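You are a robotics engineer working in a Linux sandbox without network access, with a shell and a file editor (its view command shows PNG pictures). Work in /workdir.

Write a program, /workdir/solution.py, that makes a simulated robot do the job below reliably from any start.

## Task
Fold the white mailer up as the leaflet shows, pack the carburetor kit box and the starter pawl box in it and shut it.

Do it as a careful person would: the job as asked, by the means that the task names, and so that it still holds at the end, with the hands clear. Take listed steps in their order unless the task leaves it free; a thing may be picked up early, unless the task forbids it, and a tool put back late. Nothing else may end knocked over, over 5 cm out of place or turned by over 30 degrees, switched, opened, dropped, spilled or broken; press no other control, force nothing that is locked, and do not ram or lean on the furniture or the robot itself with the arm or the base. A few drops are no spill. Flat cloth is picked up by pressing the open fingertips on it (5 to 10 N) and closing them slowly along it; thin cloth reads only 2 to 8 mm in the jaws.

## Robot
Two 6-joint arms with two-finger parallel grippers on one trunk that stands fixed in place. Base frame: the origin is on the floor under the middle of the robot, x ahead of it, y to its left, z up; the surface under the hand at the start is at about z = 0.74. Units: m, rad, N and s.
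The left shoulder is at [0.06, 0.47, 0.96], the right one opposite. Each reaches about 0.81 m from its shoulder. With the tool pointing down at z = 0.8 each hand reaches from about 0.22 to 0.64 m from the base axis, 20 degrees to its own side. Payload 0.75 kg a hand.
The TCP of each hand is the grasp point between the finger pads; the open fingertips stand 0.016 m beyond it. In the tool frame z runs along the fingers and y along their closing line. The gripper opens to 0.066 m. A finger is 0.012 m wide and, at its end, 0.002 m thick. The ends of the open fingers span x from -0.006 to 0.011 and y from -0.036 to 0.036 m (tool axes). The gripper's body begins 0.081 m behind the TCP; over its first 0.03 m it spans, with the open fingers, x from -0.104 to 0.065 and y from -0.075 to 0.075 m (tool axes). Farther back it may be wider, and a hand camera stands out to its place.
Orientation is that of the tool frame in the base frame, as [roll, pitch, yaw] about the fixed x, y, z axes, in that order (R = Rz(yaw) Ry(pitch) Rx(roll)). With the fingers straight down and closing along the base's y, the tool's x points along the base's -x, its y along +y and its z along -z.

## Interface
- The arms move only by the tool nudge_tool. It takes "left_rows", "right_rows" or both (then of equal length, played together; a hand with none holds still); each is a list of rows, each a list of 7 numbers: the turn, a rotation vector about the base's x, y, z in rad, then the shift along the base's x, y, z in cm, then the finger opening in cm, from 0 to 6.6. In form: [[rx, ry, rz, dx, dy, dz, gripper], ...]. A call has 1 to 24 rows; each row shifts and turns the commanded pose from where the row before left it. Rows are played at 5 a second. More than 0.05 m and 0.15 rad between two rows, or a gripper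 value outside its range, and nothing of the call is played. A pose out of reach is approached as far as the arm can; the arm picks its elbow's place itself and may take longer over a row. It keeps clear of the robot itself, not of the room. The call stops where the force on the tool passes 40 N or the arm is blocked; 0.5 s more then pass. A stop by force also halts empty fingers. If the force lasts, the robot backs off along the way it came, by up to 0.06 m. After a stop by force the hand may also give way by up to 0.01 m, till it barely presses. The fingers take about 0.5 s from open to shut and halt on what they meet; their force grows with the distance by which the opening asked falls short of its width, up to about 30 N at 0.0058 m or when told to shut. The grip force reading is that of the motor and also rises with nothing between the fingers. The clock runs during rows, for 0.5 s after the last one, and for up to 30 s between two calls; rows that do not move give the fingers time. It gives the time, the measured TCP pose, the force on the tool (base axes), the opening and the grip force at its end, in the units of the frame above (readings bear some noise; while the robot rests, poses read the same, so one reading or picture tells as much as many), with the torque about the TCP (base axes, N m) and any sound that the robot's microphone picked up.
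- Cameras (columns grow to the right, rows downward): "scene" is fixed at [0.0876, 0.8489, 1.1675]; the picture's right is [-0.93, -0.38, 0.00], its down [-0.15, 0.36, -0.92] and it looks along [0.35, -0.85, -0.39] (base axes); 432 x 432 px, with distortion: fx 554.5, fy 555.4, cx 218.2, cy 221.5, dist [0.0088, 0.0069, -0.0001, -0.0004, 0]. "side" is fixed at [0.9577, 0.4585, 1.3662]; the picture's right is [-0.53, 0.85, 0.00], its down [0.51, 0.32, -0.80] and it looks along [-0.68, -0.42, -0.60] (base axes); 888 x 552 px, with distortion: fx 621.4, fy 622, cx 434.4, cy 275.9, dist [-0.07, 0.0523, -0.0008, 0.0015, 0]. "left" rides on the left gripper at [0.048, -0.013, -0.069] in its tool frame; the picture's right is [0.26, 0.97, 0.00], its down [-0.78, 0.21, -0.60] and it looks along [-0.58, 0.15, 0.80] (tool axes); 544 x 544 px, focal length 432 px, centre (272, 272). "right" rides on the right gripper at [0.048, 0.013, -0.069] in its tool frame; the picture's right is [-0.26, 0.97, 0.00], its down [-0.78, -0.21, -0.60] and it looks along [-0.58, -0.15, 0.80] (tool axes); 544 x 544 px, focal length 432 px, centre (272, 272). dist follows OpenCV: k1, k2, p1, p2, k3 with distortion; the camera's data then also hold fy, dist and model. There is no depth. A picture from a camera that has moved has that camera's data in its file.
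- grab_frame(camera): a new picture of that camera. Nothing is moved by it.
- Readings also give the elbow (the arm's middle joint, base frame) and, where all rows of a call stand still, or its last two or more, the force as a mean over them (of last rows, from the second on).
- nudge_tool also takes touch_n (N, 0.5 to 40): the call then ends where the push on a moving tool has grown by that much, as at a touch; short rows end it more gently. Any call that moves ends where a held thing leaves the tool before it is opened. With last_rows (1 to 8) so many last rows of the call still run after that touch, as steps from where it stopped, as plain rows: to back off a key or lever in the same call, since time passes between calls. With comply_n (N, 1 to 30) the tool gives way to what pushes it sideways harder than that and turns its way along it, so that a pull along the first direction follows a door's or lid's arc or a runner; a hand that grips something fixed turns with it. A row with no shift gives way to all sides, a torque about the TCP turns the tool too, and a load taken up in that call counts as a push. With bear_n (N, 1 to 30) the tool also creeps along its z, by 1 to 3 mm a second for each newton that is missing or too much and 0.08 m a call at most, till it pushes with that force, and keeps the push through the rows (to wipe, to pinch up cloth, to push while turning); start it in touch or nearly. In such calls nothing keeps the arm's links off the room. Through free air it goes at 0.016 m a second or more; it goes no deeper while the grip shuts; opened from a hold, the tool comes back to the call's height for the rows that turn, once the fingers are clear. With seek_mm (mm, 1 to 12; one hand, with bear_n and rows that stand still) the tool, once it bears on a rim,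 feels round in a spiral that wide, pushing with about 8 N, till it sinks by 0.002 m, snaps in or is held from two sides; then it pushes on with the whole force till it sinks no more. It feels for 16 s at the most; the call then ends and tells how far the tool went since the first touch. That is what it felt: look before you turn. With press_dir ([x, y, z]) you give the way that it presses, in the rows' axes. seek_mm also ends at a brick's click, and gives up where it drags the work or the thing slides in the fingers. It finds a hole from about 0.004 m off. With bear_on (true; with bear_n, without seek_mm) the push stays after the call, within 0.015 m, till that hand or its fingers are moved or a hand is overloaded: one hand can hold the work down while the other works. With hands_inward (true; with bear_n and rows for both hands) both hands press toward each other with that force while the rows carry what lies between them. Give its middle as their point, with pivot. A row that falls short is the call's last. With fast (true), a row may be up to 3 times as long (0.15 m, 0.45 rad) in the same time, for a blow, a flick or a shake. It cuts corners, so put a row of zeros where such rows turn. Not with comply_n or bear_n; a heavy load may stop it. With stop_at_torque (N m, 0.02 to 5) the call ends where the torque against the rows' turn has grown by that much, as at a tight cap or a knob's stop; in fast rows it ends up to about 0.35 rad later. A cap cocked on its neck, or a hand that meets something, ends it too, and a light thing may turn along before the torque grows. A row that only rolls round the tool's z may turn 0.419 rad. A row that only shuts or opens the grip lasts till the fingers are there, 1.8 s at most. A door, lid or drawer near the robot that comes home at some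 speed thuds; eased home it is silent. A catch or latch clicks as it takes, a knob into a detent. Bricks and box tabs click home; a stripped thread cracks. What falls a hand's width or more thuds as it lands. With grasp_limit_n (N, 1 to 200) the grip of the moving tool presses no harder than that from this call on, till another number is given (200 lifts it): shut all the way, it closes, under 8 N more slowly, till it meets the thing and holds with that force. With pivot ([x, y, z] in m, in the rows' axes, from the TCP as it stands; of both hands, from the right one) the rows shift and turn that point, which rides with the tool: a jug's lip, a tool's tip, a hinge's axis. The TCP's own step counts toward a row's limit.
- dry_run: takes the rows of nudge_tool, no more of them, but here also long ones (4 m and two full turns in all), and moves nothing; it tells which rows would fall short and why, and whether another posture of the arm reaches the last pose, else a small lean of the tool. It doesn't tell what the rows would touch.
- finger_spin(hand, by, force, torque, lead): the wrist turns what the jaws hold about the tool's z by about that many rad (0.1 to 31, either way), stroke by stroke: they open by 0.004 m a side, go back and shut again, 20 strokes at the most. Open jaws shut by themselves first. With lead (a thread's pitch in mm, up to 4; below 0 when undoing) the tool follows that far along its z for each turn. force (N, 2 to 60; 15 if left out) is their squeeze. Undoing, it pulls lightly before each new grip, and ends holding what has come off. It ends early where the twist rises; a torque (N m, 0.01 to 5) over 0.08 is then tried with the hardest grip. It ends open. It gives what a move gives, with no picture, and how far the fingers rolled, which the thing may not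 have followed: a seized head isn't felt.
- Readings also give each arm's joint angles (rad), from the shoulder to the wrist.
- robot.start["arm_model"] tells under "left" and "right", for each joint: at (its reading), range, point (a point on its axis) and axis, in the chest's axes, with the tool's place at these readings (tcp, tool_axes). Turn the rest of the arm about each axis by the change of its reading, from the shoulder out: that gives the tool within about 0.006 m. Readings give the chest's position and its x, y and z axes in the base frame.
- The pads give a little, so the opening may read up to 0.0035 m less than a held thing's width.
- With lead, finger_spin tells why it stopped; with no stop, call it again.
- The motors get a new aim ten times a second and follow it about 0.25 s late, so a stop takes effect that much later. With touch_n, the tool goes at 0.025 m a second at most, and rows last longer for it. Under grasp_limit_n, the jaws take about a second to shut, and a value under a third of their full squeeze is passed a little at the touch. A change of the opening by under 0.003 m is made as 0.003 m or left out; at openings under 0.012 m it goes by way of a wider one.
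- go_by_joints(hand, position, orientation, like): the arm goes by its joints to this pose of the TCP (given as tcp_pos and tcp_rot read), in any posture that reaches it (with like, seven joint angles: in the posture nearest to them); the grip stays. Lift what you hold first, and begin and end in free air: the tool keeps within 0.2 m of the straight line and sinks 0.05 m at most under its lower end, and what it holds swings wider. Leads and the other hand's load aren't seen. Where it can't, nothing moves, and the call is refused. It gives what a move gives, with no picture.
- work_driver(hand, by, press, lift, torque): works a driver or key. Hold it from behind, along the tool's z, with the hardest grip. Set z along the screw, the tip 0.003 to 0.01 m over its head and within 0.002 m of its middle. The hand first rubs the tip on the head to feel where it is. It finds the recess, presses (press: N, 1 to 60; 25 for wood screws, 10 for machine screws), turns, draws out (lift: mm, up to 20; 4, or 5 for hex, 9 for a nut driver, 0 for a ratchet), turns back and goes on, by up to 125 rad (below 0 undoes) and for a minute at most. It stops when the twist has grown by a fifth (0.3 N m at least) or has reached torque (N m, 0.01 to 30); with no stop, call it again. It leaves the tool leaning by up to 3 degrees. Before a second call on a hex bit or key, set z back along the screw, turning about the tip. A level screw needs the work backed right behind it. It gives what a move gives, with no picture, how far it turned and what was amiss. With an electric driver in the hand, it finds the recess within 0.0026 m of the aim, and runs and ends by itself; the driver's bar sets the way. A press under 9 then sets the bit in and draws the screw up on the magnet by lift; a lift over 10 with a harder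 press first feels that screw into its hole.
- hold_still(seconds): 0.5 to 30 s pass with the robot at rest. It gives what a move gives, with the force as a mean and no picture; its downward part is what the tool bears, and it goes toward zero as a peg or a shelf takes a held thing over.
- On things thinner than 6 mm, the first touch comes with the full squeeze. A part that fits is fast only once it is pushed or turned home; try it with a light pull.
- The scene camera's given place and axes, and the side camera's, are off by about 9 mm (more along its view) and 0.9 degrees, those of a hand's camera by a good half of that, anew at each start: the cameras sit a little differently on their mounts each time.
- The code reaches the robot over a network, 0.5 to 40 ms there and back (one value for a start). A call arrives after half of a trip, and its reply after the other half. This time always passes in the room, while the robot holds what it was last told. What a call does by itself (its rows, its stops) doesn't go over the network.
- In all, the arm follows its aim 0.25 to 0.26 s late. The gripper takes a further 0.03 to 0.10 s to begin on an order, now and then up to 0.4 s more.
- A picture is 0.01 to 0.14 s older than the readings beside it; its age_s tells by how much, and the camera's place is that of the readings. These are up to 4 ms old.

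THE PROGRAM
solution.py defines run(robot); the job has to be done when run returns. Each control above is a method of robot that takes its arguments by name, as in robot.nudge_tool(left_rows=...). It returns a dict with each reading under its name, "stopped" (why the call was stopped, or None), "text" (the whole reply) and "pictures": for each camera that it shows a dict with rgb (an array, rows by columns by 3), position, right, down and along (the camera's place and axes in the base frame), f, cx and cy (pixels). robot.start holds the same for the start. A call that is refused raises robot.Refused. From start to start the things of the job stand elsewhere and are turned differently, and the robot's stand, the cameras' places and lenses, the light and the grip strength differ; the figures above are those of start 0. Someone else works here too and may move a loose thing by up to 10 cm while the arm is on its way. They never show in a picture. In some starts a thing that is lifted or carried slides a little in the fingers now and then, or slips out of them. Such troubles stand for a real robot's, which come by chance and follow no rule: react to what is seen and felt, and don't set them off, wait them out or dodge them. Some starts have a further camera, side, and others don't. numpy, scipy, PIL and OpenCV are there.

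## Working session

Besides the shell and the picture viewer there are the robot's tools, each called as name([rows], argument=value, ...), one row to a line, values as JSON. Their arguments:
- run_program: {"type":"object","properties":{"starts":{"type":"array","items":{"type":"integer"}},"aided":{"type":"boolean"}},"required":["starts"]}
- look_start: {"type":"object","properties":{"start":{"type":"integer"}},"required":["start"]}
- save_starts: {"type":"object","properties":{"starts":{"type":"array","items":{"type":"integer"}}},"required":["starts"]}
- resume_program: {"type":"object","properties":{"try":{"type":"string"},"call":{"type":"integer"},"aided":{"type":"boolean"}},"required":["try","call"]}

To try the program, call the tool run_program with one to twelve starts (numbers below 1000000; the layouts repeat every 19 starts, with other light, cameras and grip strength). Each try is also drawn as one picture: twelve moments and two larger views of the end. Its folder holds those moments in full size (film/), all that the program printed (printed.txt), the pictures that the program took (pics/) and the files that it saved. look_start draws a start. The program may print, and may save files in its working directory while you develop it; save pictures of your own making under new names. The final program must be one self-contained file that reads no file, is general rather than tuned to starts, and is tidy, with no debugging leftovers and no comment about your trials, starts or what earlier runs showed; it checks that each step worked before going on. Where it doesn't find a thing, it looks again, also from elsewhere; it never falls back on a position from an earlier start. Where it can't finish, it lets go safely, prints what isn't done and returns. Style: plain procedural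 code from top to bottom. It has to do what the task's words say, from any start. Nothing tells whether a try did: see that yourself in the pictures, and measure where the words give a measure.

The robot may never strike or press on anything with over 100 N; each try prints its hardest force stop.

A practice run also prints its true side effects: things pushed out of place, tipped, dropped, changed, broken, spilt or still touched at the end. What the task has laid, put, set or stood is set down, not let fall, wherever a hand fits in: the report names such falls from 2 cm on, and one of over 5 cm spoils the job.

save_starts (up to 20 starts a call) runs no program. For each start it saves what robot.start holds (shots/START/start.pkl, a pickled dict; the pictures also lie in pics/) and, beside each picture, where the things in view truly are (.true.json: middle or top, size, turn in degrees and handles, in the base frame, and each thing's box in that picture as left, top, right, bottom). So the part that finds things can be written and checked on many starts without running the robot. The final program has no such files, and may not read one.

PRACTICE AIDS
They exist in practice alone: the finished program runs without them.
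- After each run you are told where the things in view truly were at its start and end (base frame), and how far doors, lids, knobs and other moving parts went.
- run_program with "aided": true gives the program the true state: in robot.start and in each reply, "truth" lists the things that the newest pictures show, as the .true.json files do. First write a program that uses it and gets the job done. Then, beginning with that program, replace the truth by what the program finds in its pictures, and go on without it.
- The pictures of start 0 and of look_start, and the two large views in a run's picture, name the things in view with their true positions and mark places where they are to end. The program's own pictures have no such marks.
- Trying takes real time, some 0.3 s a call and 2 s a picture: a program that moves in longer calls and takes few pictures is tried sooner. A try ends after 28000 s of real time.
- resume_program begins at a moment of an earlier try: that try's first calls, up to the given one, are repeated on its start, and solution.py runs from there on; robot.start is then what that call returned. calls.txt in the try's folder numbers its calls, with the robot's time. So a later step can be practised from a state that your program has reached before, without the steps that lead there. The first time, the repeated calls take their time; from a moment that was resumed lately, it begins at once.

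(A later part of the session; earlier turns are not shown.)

```bash
cd /workdir; ls; ls src dev runs; wc -l src/* dev/*; cat src/a_base.py
```

```text
dev
pics
runs
shots
solution.py
src
start0
dev:
__pycache__
cal1.py
cal2.py
cal3.py
cal_15.pkl
ck_back.pkl
clear.py
d1.py
d2.py
exp.py
fing.py
fric.py
geo0.py
handview.py
kin.py
kp.py
lib.py
model.py
mont.py
mv.py
off.py
rect0.py
sag.py
sag2.py
show.sh
t_search.py
t_top.py

runs:
002_start0
003_start0
004_start15
005_start15
006_start15
007_start1
007_start15
008_start15
009_start15
010_start15
011_start15
012_start15
013_start15
013_start3
014_start15
015_start15
016_start15

src:
a_base.py
b_model.py
c_see.py
d_cal.py
f_fold.py
    239 src/a_base.py
     85 src/b_model.py
    220 src/c_see.py
     67 src/d_cal.py
    146 src/f_fold.py
      0 dev/__pycache__
     23 dev/cal1.py
     40 dev/cal2.py
     41 dev/cal3.py
      2 dev/cal_15.pkl
     36 dev/ck_back.pkl
     58 dev/clear.py
     15 dev/d1.py
     19 dev/d2.py
     69 dev/exp.py
     52 dev/fing.py
     13 dev/fric.py
     19 dev/geo0.py
     13 dev/handview.py
     52 dev/kin.py
     16 dev/kp.py
     11 dev/lib.py
     74 dev/model.py
     14 dev/mont.py
     64 dev/mv.py
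     26 dev/off.py
     26 dev/rect0.py
     18 dev/sag.py
     21 dev/sag2.py
      5 dev/show.sh
      8 dev/t_search.py
     15 dev/t_top.py
   1507 total
import cv2
import numpy as np
from scipy.ndimage import map_coordinates
from scipy.optimize import least_squares
from scipy.spatial.transform import Rotation

# ---------------------------------------------------------------- figures

TABLE = 0.74
CARD = 0.0028
SIDE = {"left": 1, "right": -1}
EX, EY, EZ = np.eye(3)

UPPER_ARM, FOREARM, HAND = np.hypot(0.3, 0.06), 0.3, 0.1997
TIP = np.array([0.0036, 0.0, 0.016])  # middle of the fingers' ends, from the TCP
FRICTION = np.array([5.5, 10.3, 7.5, 1.5, 2.0, 5.0]) * 1e-3  # how far each joint trails its aim
STIFFNESS = np.array([70.0, 265.0, 227.0, 78.0, 75.0, 30.0])  # of each joint, N m / rad
OPEN = 66.0

NOW = {}  # the robot, its last reply and what is known of the mailer
ARM = {}  # per hand: command, grip and calibration


class Stuck(Exception):
    """A step that cannot be finished."""


# ---------------------------------------------------------------- geometry

def unit(v):
    v = np.asarray(v, float)
    return v / np.linalg.norm(v)


def rot(v):
    return cv2.Rodrigues(np.asarray(v, float))[0]


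def rotvec(R):
    return Rotation.from_matrix(R).as_rotvec()


def turn(axis, degrees):
    return rot(np.asarray(axis, float) * np.radians(degrees))


def tilted(azimuth, tilt, spin=0.0):
    """Tool axes: leaning by tilt from straight down, pointing toward azimuth, spun about z."""
    return turn(EZ, azimuth) @ turn(EY, 180 - tilt) @ turn(EZ, spin)


def shoulder(hand):
    return np.array([0.06, 0.47 * SIDE[hand], 0.96])


def forward(hand, q):
    """TCP pose for six joint angles."""
    s = -SIDE[hand]
    R = rot(EZ * s * q[0]) @ rot(EY * q[1])
    p = shoulder(hand) + R @ [0.06, 0, 0.3]
    R = R @ rot(EY * q[2]) @ rot(EZ * s * q[3])
    p = p + R[:, 2] * FOREARM
    R = R @ rot(EY * q[4]) @ rot(EZ * s * q[5])
    return p + R[:, 2] * HAND, R


def inverse(hand, p, R):
    """Joint angles for a TCP pose; the arm is stretched out where the pose is too far."""
    s = -SIDE[hand]
    w = p - HAND * R[:, 2] - shoulder(hand)
    d = min(np.linalg.norm(w), UPPER_ARM + FOREARM - 1e-5)
    heading, crank = np.arctan2(w[1], w[0]), np.arctan2(0.06, 0.3)
    lift = np.arctan2(np.hypot(w[0], w[1]), w[2]) - crank
    lift -= np.arccos((UPPER_ARM ** 2 + d * d - FOREARM ** 2) / (2 * UPPER_ARM * d))
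    elbow = np.pi + crank - np.arccos((UPPER_ARM ** 2 + FOREARM ** 2 - d * d) / (2 * UPPER_ARM * FOREARM))
    M = (rot(EZ * heading) @ rot(EY * (lift + elbow))).T @ R
    return np.array([s * heading, lift, elbow, s * np.arctan2(M[1, 2], M[0, 2]),
                     np.arccos(np.clip(M[2, 2], -1, 1)), s * np.arctan2(M[2, 1], -M[2, 0])])


def tip_from_joints(hand, q, cal=None):
    """True fingertip pose for joint readings. cal: joint offsets, shoulder shift, tool shift."""
    cal = ARM[hand]["cal"] if cal is None else cal
    p, R = forward(hand, q + cal[:6])
    return p + cal[6:9] + R @ (TIP + cal[9:12]), R


def joints_for_tip(hand, pose):
    cal = ARM[hand]["cal"]
    p, R = pose
    return inverse(hand, p - cal[6:9] - R @ (TIP + cal[9:12]), R) - cal[:6]


def read_pose(hand, reply):
    return np.array(reply[hand + "_tcp_pos"]), Rotation.from_euler("xyz", reply[hand + "_tcp_rot"]).as_matrix()


def joints(hand):
    return inverse(hand, *read_pose(hand, NOW["reply"]))


def tip(hand):
    return tip_from_joints(hand, joints(hand))


def reachable(hand, pose):
    q = joints_for_tip(hand, pose)
    return q[2] > 0.5 and abs(q[3]) < 2.6 and 0.2 < q[4] < 2.1 and abs(q[5]) < 2.95


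def jacobian(hand, q):
    return np.array([tip_from_joints(hand, q + step)[0] - tip_from_joints(hand, q - step)[0]
                     for step in np.eye(6) * 1e-4]).T / 2e-4


def pressed(hand, pose, force):
    """The pose to aim at, so that the soft arm pushes with this force on something at that pose."""
    q = joints_for_tip(hand, pose)
    return tip_from_joints(hand, q + jacobian(hand, q).T @ force / STIFFNESS)


def droop(q):
    """How far each joint gives under the arm's own weight."""
    s, c = np.sin(q[1] + q[2]), np.cos(q[1] + q[2])
    elbow = 0.06 * np.cos(q[1]) + 0.3 * np.sin(q[1])
    hand = 0.3 * s + 0.1 * (np.cos(q[4]) * s + np.sin(q[4]) * np.cos(q[3]) * c)
    return np.array([0, 0.063 * elbow + 0.026 * hand, 0.03 * hand, -0.02 * np.sin(q[4]) * np.sin(q[3]) * s,
                     0.007 * (np.sin(q[4]) * c + np.cos(q[4]) * np.cos(q[3]) * s), 0])


def blend(a, b, t):
    return a[0] + (b[0] - a[0]) * t, rot(rotvec(b[1] @ a[1].T) * t) @ a[1]


# ---------------------------------------------------------------- moving

def begin(robot):
    NOW.update(robot=robot, reply=robot.start, sounds=[])
    for hand in SIDE:
        ARM[hand] = dict(cal=np.zeros(15), sag=np.zeros(6), grip=round(robot.start[hand + "_finger_gap"] * 1000, 1))
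        position, axes = park_pose(hand)
        NOW["reply"] = robot.go_by_joints(hand=hand, position=position.tolist(),
                                          orientation=Rotation.from_matrix(axes).as_euler("xyz").tolist())
        restart_command(hand)
        ARM[hand]["command"] = (position, axes)


def restart_command(hand):
    """The robot's command is the measured pose at the start and after a stop."""
    arm = ARM[hand]
    arm.update(command=read_pose(hand, NOW["reply"]), aim=joints(hand), goal=tip(hand), way=np.zeros(6))


def play(paths, grips=None, free=False, **options):
    """Play one fingertip pose a row, leading each joint by its friction. True if not stopped.

    After a move in free air the joints' sag is learnt from where they came to rest.
    """
    count = len(next(iter(paths.values())))
    for first in range(0, count, 24):
        rows = {}
        for hand, path in paths.items():
            arm = ARM[hand]
            rows[hand + "_rows"] = []
            for i in range(first, min(first + 24, count)):
                if grips and hand in grips:
                    arm["grip"] = float(np.broadcast_to(grips[hand], count)[i])
                q = joints_for_tip(hand, path[i])
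                arm["way"] = np.clip(arm["way"] + (q - arm["aim"]) / 0.001, -1, 1)
                p, R = forward(hand, q - droop(q) - arm["sag"] + arm["way"] * FRICTION)
                spin, shift = rotvec(R @ arm["command"][1].T), p - arm["command"][0]
                spin *= min(1, 0.148 / (np.linalg.norm(spin) + 1e-9))
                shift *= min(1, 0.049 / (np.linalg.norm(shift) + 1e-9))
                rows[hand + "_rows"].append([*map(float, spin), *map(float, shift * 100), arm["grip"] / 10])
                arm.update(aim=q, goal=path[i], command=(arm["command"][0] + shift, rot(spin) @ arm["command"][1]))
        reply = NOW["reply"] = NOW["robot"].nudge_tool(**rows, **options)
        short = [hand for hand in paths if any(key.startswith(hand + " hand out of reach") for key in reply)]
        if reply["stopped"] or short:
            for hand in paths:
                restart_command(hand)
            return False
    if free:
        for hand in paths:
            arm = ARM[hand]
            arm["aim"] = joints(hand)
            arm["sag"] += 0.5 * (arm["aim"] - inverse(hand, *arm["command"]) - droop(arm["aim"])
                                 + arm["way"] * FRICTION - arm["sag"])
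    return True


def spaced(hand, poses, step):
    """Distance along a chain of poses from the hand's last goal on, in rows of step mm."""
    chain = [ARM[hand]["goal"]] + poses
    return [max(np.linalg.norm(b[0] - a[0]) * 1000 / step, np.linalg.norm(rotvec(b[1] @ a[1].T)) / 0.1)
            for a, b in zip(chain, chain[1:])]


def move(step=15.0, grips=None, free=False, options=None, **goals):
    """Straight lines through each hand's pose or list of poses, both hands in step."""
    goals = {hand: goal if isinstance(goal, list) else [goal] for hand, goal in goals.items()}
    legs = max(len(poses) for poses in goals.values())
    goals = {hand: poses + poses[-1:] * (legs - len(poses)) for hand, poses in goals.items()}
    counts = np.ceil(np.max([spaced(hand, poses, step) for hand, poses in goals.items()], axis=0) + 1e-6)
    paths = {}
    for hand, poses in goals.items():
        chain = [ARM[hand]["goal"]] + poses
        paths[hand] = [blend(a, b, k / n) for a, b, n in zip(chain, chain[1:], counts) for k in np.arange(1, n + 1)]
    return play(paths, grips, free, **(options or {}))


def fly(grips=None, **goals):
    """Through free air, joint by joint, so that the wrist turns the way that it can."""
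    ends = {hand: (joints_for_tip(hand, ARM[hand]["goal"]), joints_for_tip(hand, goal)) for hand, goal in goals.items()}
    count = 2
    for hand, (a, b) in ends.items():
        poses = [tip_from_joints(hand, a + (b - a) * t) for t in np.linspace(0, 1, 9)]
        for u, v in zip(poses, poses[1:]):
            count = max(count, int(8 * max(np.linalg.norm(u[0] - v[0]) / 0.03,
                                           np.linalg.norm(rotvec(u[1] @ v[1].T)) / 0.115)) + 1)
    ease = list(np.arange(1, count) / count) + [1 - 0.3 / count, 1]
    return play({hand: [tip_from_joints(hand, a + (b - a) * t) for t in ease] for hand, (a, b) in ends.items()},
                grips, free=True)


def settle(*hands, within=0.0015):
    """In free air: correct until the fingertips are where they were sent."""
    for _ in range(3):
        off = [hand for hand in hands if np.linalg.norm(tip(hand)[0] - ARM[hand]["goal"][0]) > within]
        if not off:
            return
        play({hand: [ARM[hand]["goal"]] * 2 for hand in off}, free=True)


def grip(rows=3, options=None, **openings):
    play({hand: [ARM[hand]["goal"]] * rows for hand in openings}, openings, **(options or {}))


def gap(hand):
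    return NOW["reply"][hand + "_finger_gap"] * 1000wc: dev/__pycache__: Is a directory
```

```bash
cd /workdir; cat src/b_model.py src/f_fold.py
```

```text
# ---------------------------------------------------------------- the mailer's shape

def mirrored(points, sx=1, sy=1):
    points = [(x * sx, y * sy) for x, y in points]
    return points if sx * sy > 0 else points[::-1]


def blank_panels():
    """name: (parent, point on the crease, its axis, outline), in mm on the flat blank.

    X runs to the right along the floor, Y toward the lid.
    """
    ear = [(85, 55), (128, 55), (131.5, 58.5), (131.5, 102.5), (107, 117.5), (85, 118.7)]
    panels = {
        "floor": (None, (0, 0), (1, 0), [(-88.2, -51.5), (88.2, -51.5), (88.2, 51.5), (-88.2, 51.5)]),
        "front": ("floor", (0, -51.5), (-1, 0), [(-85, -120.5), (-10, -120.5), (-7, -113.8), (0, -111), (7, -113.8),
                                                 (10, -120.5), (85, -120.5), (85, -51.5), (-85, -51.5)]),
        "back": ("floor", (0, 51.5), (1, 0), [(-85, 51.5), (85, 51.5), (85, 120.7), (-85, 120.7)]),
        "lid": ("back", (0, 120.7), (1, 0), [(-77, 120.7), (77, 120.7), (77, 220.1), (-77, 220.1)]),
        "flap": ("lid", (0, 220.1), (1, 0), [(-72, 220.1), (72, 220.1), (70, 262), (67.5, 272), (60, 279.5), (50, 282),
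                                             (-50, 282), (-60, 279.5), (-67.5, 272), (-70, 262)])}
    for hand, side in SIDE.items():
        s = -side
        for name, parent, x, outline in (
                ("front ear", "front", 85, mirrored(ear, 1, -1)),
                ("back ear", "back", 85, ear),
                ("outer", "floor", 88.2, [(88.2, -53), (157.3, -53), (157.3, 53), (88.2, 53)]),
                ("top", hand + " outer", 157.3, [(157.3, -49.5), (164.1, -49.3), (164.1, 49.3), (157.3, 49.5)]),
                ("inner", hand + " top", 164.1, [(164.1, -49.3), (231.5, -46.2), (231.5, -9), (234.3, -8), (234.3, 8),
                                                 (231.5, 9), (231.5, 46.2), (164.1, 49.3)]),
                ("wing", "lid", 77, [(77, 123), (86, 124), (96, 127.5), (108, 134), (122, 146.5), (136, 164.5),
                                     (136, 191.5), (77, 213.5)])):
            panels[hand + " " + name] = (parent, (x * s, 0), (0, -s), mirrored(outline, s))
    return panels


PANELS = blank_panels()


def panel_frames(place, folds):
    """Each panel's (R, t) from the flat blank (m, z = 0 in mid card) to the base frame."""
    frames = {"floor": (rot(EZ * place[2]), np.array([place[0], place[1], TABLE + CARD / 2]))}
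    for name, (parent, point, axis, _) in PANELS.items():
        if parent:
            R0, t0 = frames[parent]
            point, R = np.array([*point, 0]) / 1000, turn([*axis, 0], folds.get(name, 0))
            frames[name] = (R0 @ R, t0 + R0 @ (point - R @ point))
    return frames


def blank_outline(step):
    """Points (m) on the flat blank's rim, with their outward normals."""
    polygons = [np.array(panel[3], np.float32) for panel in PANELS.values()]
    points, normals = [], []
    for polygon in polygons:
        for a, b in zip(polygon, np.roll(polygon, -1, 0)):
            length = np.linalg.norm(b - a)
            normal, count = np.array([b[1] - a[1], a[0] - b[0]]) / length, max(int(length / step), 1)
            for t in (np.arange(count) + 0.5) / count:
                p = a + (b - a) * t
                beyond = tuple(map(float, p + normal * 5))
                if length > 3 and all(cv2.pointPolygonTest(other, beyond, False) < 0 for other in polygons):
                    points.append([*p / 1000, CARD / 2])
                    normals.append([*normal, 0])
    return np.array(points), np.array(normals)


RIM, RIM_OUT = blank_outline(5)


def at(x, y, z):
    """Base-frame point for mm in the mailer's frame, z from the table."""
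    place = NOW["place"]
    return np.array([place[0], place[1], TABLE]) + rot(EZ * place[2]) @ np.array([x, y, z]) / 1000


def pose_at(point, axes):
    """Fingertip pose from a point (mm) and tool axes in the mailer's frame."""
    return at(*point), rot(EZ * NOW["place"][2]) @ axes


def in_mailer(p):
    return (p - at(0, 0, 0)) @ rot(EZ * NOW["place"][2]) * 1000


# ---------------------------------------------------------------- hands on the mailer

def spot(hand, point, axes, finger=0.0):
    """A pose given for the mailer's right side, mirrored for the left hand.

    The point (mm) lies by finger from the middle of the jaws, along their closing line.
    """
    point = np.array(point, float) - axes[:, 1] * finger
    if hand == "left":
        point, axes = point * [-1, 1, 1], np.diag([-1, 1, 1]) @ axes @ np.diag([1, -1, 1])
    return pose_at(point, axes)


def raised(pose, height):
    return pose[0] + EZ * height / 1000, pose[1]


def drawn_back(pose, distance):
    return pose[0] - pose[1][:, 2] * distance / 1000, pose[1]


def touch_down(hand, pose):
    """Lower the hand to this pose, and on until it is held up. How much higher (mm) that was."""
    move(free=True, **{hand: raised(pose, 18)})
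    move(step=5, free=True, **{hand: raised(pose, 7)})
    for depth in (2.5, 5, 7.5, 10):
        move(step=4, **{hand: raised(pose, -depth)})
        height = (tip(hand)[0] - pose[0])[2] * 1000
        if height + depth > 2:
            break
    return height


def hold_down(hand, x, y, axes, opening, force=12.0):
    """Press the card on the table with both fingertips."""
    pose = spot(hand, (x, y, 4), axes)
    fly(grips={hand: opening}, **{hand: raised(pose, 70)})
    pose = ARM[hand]["held"] = raised(pose, touch_down(hand, pose))
    move(step=4, **{hand: pressed(hand, pose, -EZ * force)})


def hold_side(hand):
    hold_down(hand, 138, 3, tilted(180, 30, 0), 44)


def let_go(hand, height=70):
    move(step=20, **{hand: [raised(ARM[hand]["held"], 10), raised(ARM[hand]["held"], height)]})


def pry(hand, edge, inward, spin, way):
    """Set one open finger on the table against a panel's edge, push, and draw the edge up.

    way: (mm inward of the edge, height, tilt) for the finger's end.
    """
    def at_edge(depth, height, tilt=10):
        point = np.r_[edge, height] + turn(EZ, inward)[:, 0] * depth
        return spot(hand, point, tilted(inward, tilt, spin), -OPEN / 2 * np.sign(spin))

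    fly(grips={hand: OPEN}, **{hand: at_edge(-4, 70)})
    table = touch_down(hand, at_edge(-4, 0))
    trace("down", hand)
    move(step=3, **{hand: [at_edge(-2, table - 1)] + [at_edge(9, table - 1)] * 4})
    trace("in", hand)
    move(step=5, **{hand: [at_edge(7, table + 4), at_edge(8, 15)] + [at_edge(*point) for point in way]})
    trace("up", hand)


def on_arc(x, hinge, radius, angle, behind=1.4):
    """A point on the outer face of a wall that turns about the level line Y = hinge."""
    c, s = np.cos(np.radians(angle)), np.sin(np.radians(angle))
    return np.array([x, hinge + np.sign(hinge) * (radius * c + behind * s), 1.4 + radius * s - behind * c])


def pry_wing():
    hold_down("left", 40, 178, tilted(150, 20, 90), 0)
    pry("right", (136, 178), 180, 90, [(18, 32), (24, 36), (-10, 36), (-10, 70)])
    let_go("left")


def raise_back(over=108, lean=58):
    """Scoop the lid up by its wing, then pinch it and keep it leaning while the back wall comes up."""
    low, high = tilted(180, 55, 90), turn(EX, lean - 90) @ tilted(180, 70, 180)

    def under_lid(x, angle):
        return spot("right", on_arc(x, 51.5, 122, angle), blend((EZ, low), (EZ, high), angle / lean)[1], -OPEN / 2)

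    def on_lid(wall, finger=0.0):
        return spot("right", on_arc(60, 51.5, 69.2, wall, 0) + turn(EX, lean)[:, 1] * 53, high, finger)

    hold_down("left", 60, -35, tilted(180, 20, 0), 50)
    fly(grips={"right": OPEN}, right=raised(under_lid(150, 3), 50))
    move(free=True, step=10, right=under_lid(150, 3))
    move(step=8, right=[under_lid(95, 3.3), under_lid(80, 10), under_lid(60, 18)])
    trace("under", "right")
    move(step=10, right=[under_lid(60, angle) for angle in np.linspace(28, lean, 4)])
    trace("lean", "right")
    openings = np.linspace(OPEN, 9, 8)
    play({"right": [on_lid(lean, 1.4 - opening / 2) for opening in openings]}, {"right": openings})
    play({"right": [on_lid(lean)] * 5}, {"right": 0}, grasp_limit_n=15)
    trace(("pinch", gap("right")), "right")
    move(step=6, right=[on_lid(wall) for wall in np.linspace(lean + 10, over, 5)])
    trace("over", "right")
    move(step=6, right=[on_lid(95), on_lid(85)])
    grip(right=40)
    move(right=drawn_back(on_lid(85), 95))
    trace("out", "right")
    let_go("left")


def raise_front(over=103):
    _, y, z = on_arc(0, -51.5, 48, over)
    pry("right", (25, -120.5), 90, -90, [(18, 32, 12), (40, 42, 25), (y + 120.5, z, 30)])
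    axes = tilted(90, 30, -90)
    move(right=[spot("right", (25, -68, z), axes, OPEN / 2), spot("right", (25, -72, 95), axes, OPEN / 2)])
    trace("out", "right")


def fold_ear(hand, end, over=103):
    """Sweep an ear in about its upright crease; end: -1 at the front wall, 1 at the back wall."""
    def by_ear(angle, radius=34):
        c, s = np.cos(np.radians(angle)), np.sin(np.radians(angle))
        return spot(hand, (85 + radius * c + 4 * s, end * (51.5 - radius * s + 4 * c), 28), tilted(180, 45, 0))

    fly(grips={hand: 0}, **{hand: drawn_back(by_ear(-35, 75), 20)})
    move(free=True, **{hand: by_ear(-35, 40)})
    move(step=7, **{hand: [by_ear(a) for a in np.linspace(0, over, 6)]})
    trace("ear", hand)
    move(**{hand: [by_ear(75), drawn_back(by_ear(75), 70)]})
    trace("out", hand)


def drag(hand, place):
    """Slide the mailer to another place under two pressing fingertips."""
    hold_down(hand, 10, -12, turn(EX, 12) @ tilted(180, 0, 90), OPEN, 8)
    start, held = NOW["place"], ARM[hand]["held"]
    point, axes = in_mailer(held[0]), rot(-EZ * start[2]) @ held[1]
    path = []
    for t in np.linspace(0.1, 1, 10):
        NOW["place"] = start + (place - start) * t
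        ARM[hand]["held"] = pose_at(point, axes)
        path.append(pressed(hand, ARM[hand]["held"], -EZ * 8))
    move(step=10, **{hand: path + path[-1:] * 3})
    trace("dragged", hand)
    let_go(hand)
```

```bash
cd /workdir; cat dev/exp.py dev/lib.py dev/off.py dev/d2.py dev/clear.py dev/show.sh; cat solution.py
```

```text
from lib import *
import lib
LOG=open('log.txt','w')
def pr(*a):
    print(*[np.round(x,1).tolist() if isinstance(x,np.ndarray) else (round(float(x),3) if isinstance(x,(float,np.floating)) else x) for x in a],file=LOG,flush=True)
def short(n): return ''.join(w[0] for w in n.split()).upper() if ' ' in n else n
def T(*names):
    pl,f,th=truth_of(NOW['truth'])
    s=' '.join(f'{short(n)}={v:.0f}' for n,v in f.items() if (not names and abs(v)>1.5) or any(k in n for k in names))
    if pl is not None:
        d=in_mailer(np.array(th['white mailer']['centre'])+[*NOW['toff'][:2],0]); s+=f" |d {d[0]:.0f} {d[1]:.0f} {d[2]:.0f} {np.degrees(pl[2]-NOW['place'][2]):.0f} t{th['white mailer']['tilt']}"
    return s
def H(h): 
    r=NOW['reply']; p=in_mailer(tip(h)[0]); g=in_mailer(ARM[h]['goal'][0])
    return f"{h[0]}:({p[0]:.0f},{p[1]:.0f},{p[2]:.1f}) e({p[0]-g[0]:.0f},{p[1]-g[1]:.0f},{p[2]-g[2]:.0f}) F{np.round(np.array(r[h+'_wrist_force'])@rot(EZ*NOW['place'][2])).astype(int).tolist()}".replace(', ',',')+(' STOP '+r['stopped'][:60] if r['stopped'] else '')
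def setup(robot,tag):
    begin(Proxy(robot)); fn=f'/workdir/dev/cal_{tag}.pkl'
    if os.path.exists(fn):
        c=pickle.load(open(fn,'rb'))
        for h in SIDE: ARM[h].update(cal=c[h][0],mount=c[h][1]); restart_command(h)
        NOW['place']=c['place']
        fly(**{h:park_pose(h) for h in SIDE})
    else:
        e=calibrate(); pr('cal',e,NOW['place'].tolist()); 
        for h in SIDE: pr(h,ARM[h]['cal']*1000)
        pickle.dump(dict(place=NOW['place'],**{h:(ARM[h]['cal'],ARM[h]['mount']) for h in SIDE}),open(fn,'wb'))
    t=truth_of(robot.start['truth'])[0]; NOW['toff']=NOW['place']-t
def true_place():
    pl=truth_of(NOW['truth'])[0]; return pl+NOW['toff']

def finger(x,y,z,R,opening=66.0):
    """pose that puts the lower finger's end at x,y,z"""
    p,A=pose_at((x,y,z),R); return p+A[:,1]*opening/2000*np.sign(A[2,1]),A
def FH(h,opening=66.0):
    p,A=tip(h); g,B=ARM[h]['goal']; s=np.sign(B[2,1]); p=in_mailer(p-A[:,1]*opening/2000*s); g=in_mailer(g-B[:,1]*opening/2000*s)
    return f"{h[0]}f:({p[0]:.0f},{p[1]:.0f},{p[2]:.1f}) e({p[0]-g[0]:.0f},{p[1]-g[1]:.0f},{p[2]-g[2]:.1f}) F{np.round(np.array(NOW['reply'][h+'_wrist_force'])@rot(EZ*NOW['place'][2])).astype(int).tolist()}".replace(', ',',')

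import copy
class Proxy:
    def __init__(s,robot,n=0): s.r=robot; s.start=robot.start; s.Refused=robot.Refused; s.n=n; s.log=[]
    def __getattr__(s,name):
        f=getattr(s.r,name)
        def g(**k):
            s.n+=1; r=f(**k)
            if name=='nudge_tool':
                s.log.append(({h:ARM[h]['command'] for h in SIDE},{a:b for a,b in r.items() if a not in('pictures','truth')}))
                snd=[l for l in r['text'].split('\n') if 'sound' in l.lower() or 'click' in l.lower()]
                if snd: pr('SOUND',snd)
                if r['stopped']: pr('STOPPED',r['stopped'][:100])
            if 'truth' in r: NOW['truth']=r['truth']
            return r
        return g
def ck(name):
    pr('CK',name,NOW['robot'].n,'t',NOW['reply']['t'])
    pickle.dump((NOW['robot'].n,{k:v for k,v in NOW.items() if k not in('robot','views')},ARM),open(f'/workdir/dev/ck_{name}.pkl','wb'))
def resume(robot,name):
    n,now,arm=pickle.load(open(f'/workdir/dev/ck_{name}.pkl','rb'))
    NOW.update(now); ARM.update(arm); NOW['robot']=Proxy(robot,n)
def dump(): pickle.dump((NOW['robot'].log,ARM),open('calls.pkl','wb'))
def FM(f): return rot(EZ*NOW['place'][2])@np.array(f,float)
def hold(s): NOW['reply']=NOW['robot'].hold_still(seconds=s)
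def EH(side='right'):
    f=truth_of(NOW['truth'])[1]; a=np.radians(np.cumsum([f.get(side+' '+n,np.nan) for n in('outer','top','inner')]))
    return f"edge {88.2+np.cos(a)@[69.1,6.8,67.4]:.1f},{np.sin(a)@[69.1,6.8,67.4]:.1f}"
def trace(tag,*hands):
    pr(' ',tag,*[H(h) for h in hands],T())
lib.trace=trace
def look(cam='side'):
    snap(cam); NOW['place']=true_place()
import glob as _g
for _f in sorted(_g.glob('/workdir/src/[a-y]_*.py')): exec(compile(open(_f).read(),_f,'exec'),globals())
import pickle,json,os,time
np.set_printoptions(suppress=True,linewidth=200,precision=3)
TN={'front wall':'front','back wall':'back','lid':'lid','tuck flap':'flap'}
for _w in SIDE: TN.update({_w+' front ear':_w+' front ear',_w+' back ear':_w+' back ear',_w+' outer wall':_w+' outer',_w+' wall top':_w+' top',_w+' inner wall':_w+' inner',_w+' lid wing':_w+' wing'})
def truth_of(things):
    th={t['name']:t for t in things}; m=th.get('white mailer')
    return (np.array([*m['centre'][:2],np.radians(m['yaw'])]) if m else None),{TN[n[13:]]:t['now'] for n,t in th.items() if 'now' in t},th
def shot_truth(i):
    return truth_of([t for f in _g.glob(f'/workdir/shots/{i}/pics/*.true.json') for t in json.load(open(f))['things']])
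from clear import *
import lib
F={}; SKIP=[]
def fplay(paths,grips=None,free=False,**o):
    worst={}; qs={h:[] for h in paths}; n=len(next(iter(paths.values())))
    for i in range(n):
        for h in paths:
            if grips and h in grips: ARM[h]['grip']=float(np.broadcast_to(grips[h],n)[i])
            ARM[h]['goal']=paths[h][i]; qs[h].append(joints_for_tip(h,paths[h][i]))
        if i%2 and i<n-1: continue
        for k,v in clearance({h:ARM[h]['goal'] if not ARM[h].get('pr') else ARM[h]['held'] for h in SIDE},{h:ARM[h]['grip'] for h in SIDE},NOW['place'],F).items():
            if not(k[2]=='f' and any(s in k for s in SKIP)): worst[k]=min(worst.get(k,1e9),v)
    s=' '.join(f'{k}={v:.0f}' for k,v in sorted(worst.items(),key=lambda kv:kv[1])[:6] if v<LIM[0])
    for h,q in qs.items():
        q=np.array(q)
        if q[:,2].min()<0.55 or abs(q[:,3]).max()>2.3 or q[:,4].min()<0.28 or q[:,4].max()>2 or abs(q[:,5]).max()>2.8: s+=f' {h}Q {q[:,2].min():.2f} {abs(q[:,3]).max():.1f} {q[:,4].min():.2f}-{q[:,4].max():.1f} {abs(q[:,5]).max():.1f}'
    import inspect
    if s: print('  ',[f'{f.function}:{f.lineno}' for f in inspect.stack()[1:5] if f.function not in('move','fly','<module>')][:2],s)
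    return True
LIM=[10]
lib.play=fplay; lib.tip=lambda h:(ARM[h]['goal'][0]+EZ*0.0025,ARM[h]['goal'][1]); lib.trace=lambda *a:None; lib.pressed=lambda h,p,f:p; lib.settle=lambda *a,**k:None
def start(*a):
    offline(*a)
    for h in SIDE: ARM[h].update(goal=park_pose(h),grip=66)
def step(name,folds,skip,f,*a,**k):
    print(name); F.update(folds); SKIP[:]=skip; f(*a,**k)
from off import *
lib.gap=lambda h:0
start(0.31)
step('back',{},['wing'],raise_back)
for b in(58,108):
  high=turn(EX, 58 - 90) @ tilted(180, 70, 180)
  report(b,dict(left=ARM['left']['held'],right=spot("right", on_arc(60, 51.5, 69.2, b, 0) + turn(EX, 58)[:, 1] * 53, high)),dict(left=50,right=3),{'back':b,'lid':58-b})
fly(right=park_pose('right'))
step('drag',{'back':85,'lid':-40,'right wing':15},[],drag,'left',np.array([0.375,0,-np.pi/2]))
step('hold',{},[],hold_side,'left')
step('front',{},['front'],raise_front)
report('frontover',{h:ARM[h]['goal'] if h=='right' else ARM[h]['held'] for h in SIDE},dict(left=44,right=66),dict(F,front=103))
step('ear',{'front':87},['right front ear'],fold_ear,'right',-1)
step('ear',{'right front ear':88},['right back ear'],fold_ear,'right',1)
step('pry',{'right back ear':88},['inner'],pry,'right',(231.5,-18),180,90,[(18,32),(30,40),(-10,40),(-10,70)])
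step('go',{'right inner':20,'right top':8},[],let_go,'left')
step('hold',{},[],hold_side,'right')
step('ear',{},['left front ear'],fold_ear,'left',-1)
step('ear',{'left front ear':88},['left back ear'],fold_ear,'left',1)
from lib import *
from scipy.spatial import ConvexHull
import itertools
def box(x,y,z): return np.array(list(itertools.product(x,y,z)),float)
def parts(hand,gap):
    P={}
    for s in(-1,1):
        f=[[x,s*(gap/2+y),z] for z,xs,ys in((0,(-5,5),(0,2.3)),(-50,(-24,18),(5,25)),(-62,(-30,26),(6,28)),(-92,(-23,18),(7,28))) for x in xs for y in ys]
        P['f+' if s>0 else 'f-']=np.array(f,float)
    c=-13*SIDE[hand]
    P.update(rail=box((-24,26),(-77,77),(-90,-117)),cam=box((20,63),(c-12,c+12),(-87,-109)),block=box((-115,-40),(-35,35),(-110,-155)),motor=box((-42,20),(-38,38),(-117,-230)))
    return P
_c={}
def hulls(hand,gap):
    k=(hand,round(gap))
    if k not in _c:
        out={}
        for n,v in parts(hand,gap).items():
            h=ConvexHull(v); pts=[a+(b-a)*t for s in h.simplices for a,b in itertools.combinations(v[s],2) for t in np.linspace(0,1,9)]
            out[n]=(np.unique(np.round(h.equations,5),axis=0),np.unique(np.round(pts,1),axis=0))
        _c[k]=out
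    return _c[k]
PP={}
for n,(_,_,_,poly) in PANELS.items():
    poly=np.array(poly,np.float32); lo,hi=poly.min(0),poly.max(0)
    g=[(x,y) for x in np.arange(lo[0],hi[0],5) for y in np.arange(lo[1],hi[1],5) if cv2.pointPolygonTest(poly,(float(x),float(y)),False)>0]
    g+=[a+(b-a)*t for a,b in zip(poly,np.roll(poly,-1,0)) for t in np.linspace(0,1,int(np.linalg.norm(b-a)/3)+2)]
    PP[n]=np.c_[np.array(g),np.zeros(len(g))]/1000
def sd(pts,pose,eq): 
    l=(pts-pose[0])@pose[1]*1000; return (l@eq[:,:3].T+eq[:,3]).max(1).min()
def clearance(poses,gaps,place=None,folds=None,skip=()):
    out={}
    def put(k,v): out[k]=min(out.get(k,1e9),v)
    W={h:{n:poses[h][0]+p/1000@poses[h][1].T for n,(e,p) in hulls(h,gaps[h]).items()} for h in poses}
    for h in poses:
        for n,p in W[h].items():
            if n[0]!='f': put(f'{h[0]}.{n}/table',(p[:,2].min()-TABLE)*1000)
            put(f'{h[0]}.{n}/platform',np.maximum(p[:,0]-0.17,p[:,2]-0.825).min()*1000)
    if len(poses)==2:
        for a,b in(('left','right'),('right','left')):
            for n,(e,_) in hulls(a,gaps[a]).items():
                for m,p in W[b].items(): put(f'l.{n}/r.{m}' if a=='left' else f'l.{m}/r.{n}',sd(p,poses[a],e))
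    if folds is not None:
        for name,(R,t) in panel_frames(place,folds).items():
            pts=PP[name]@R.T+t
            for h in poses:
                for n,(e,_) in hulls(h,gaps[h]).items():
                    if n[0]=='f' and pts[:,2].max()<TABLE+0.003: continue
                    put(f'{h[0]}.{n}/{name}',sd(pts,poses[h],e)-1.4)
    return out
def qinfo(h,pose):
    q=joints_for_tip(h,pose); return f"{h[0]}q[{q[2]:.1f} {q[3]:.1f} {q[4]:.1f} {q[5]:.1f}]"
def report(tag,poses,gaps,folds,limit=12):
    c=clearance(poses,gaps,NOW['place'],folds)
    print(tag,*[qinfo(h,p) for h,p in poses.items()],' '.join(f'{k}={v:.0f}' for k,v in sorted(c.items(),key=lambda kv:kv[1])[:7] if v<limit))
def offline(x=0.36,y=0,yaw=-90):
    for h in SIDE: ARM[h]=dict(cal=np.zeros(15),mount=nominal_mount(h))
    NOW['place']=np.array([x,y,np.radians(yaw)])
#!/bin/bash
# usage: show.sh [n pics] [cols] [height]
d=$(ls -dt /workdir/runs/*/ | head -1); cd $d; echo $d; cat log.txt
[ -n "$1" ] && cd pics && python3 /workdir/dev/mont.py ${2:-3} ${3:-400} $(ls *.png | sort -n | tail -$1)
exit 0
import sys
sys.path.insert(0,'/workdir/dev')
from exp import *
def run(robot):
    setup(robot,'15')
    look('scene')
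    hold_down('left',30,178,tilted(150,30,90)); trace('hold','left')
    pry('right',(136,178),180,90,[(8,15),(18,30),(24,33)])
    let_go('left')
    hold_down('left',70,-68,tilted(180,20,0),OPEN); trace('hold','left')
    look()
    raise_back()
    hold(10); look(); trace('rest')
    fly(right=park_pose('right'))
    let_go('left')
    ck('back')
    hold_down('left',10,-15,tilted(180,30,-90)); trace('hold','left')
    look()
    pry('right',(25,-120.5),90,90,[(8,15),(18,32),(24,38)])
    look()
    dump()
```

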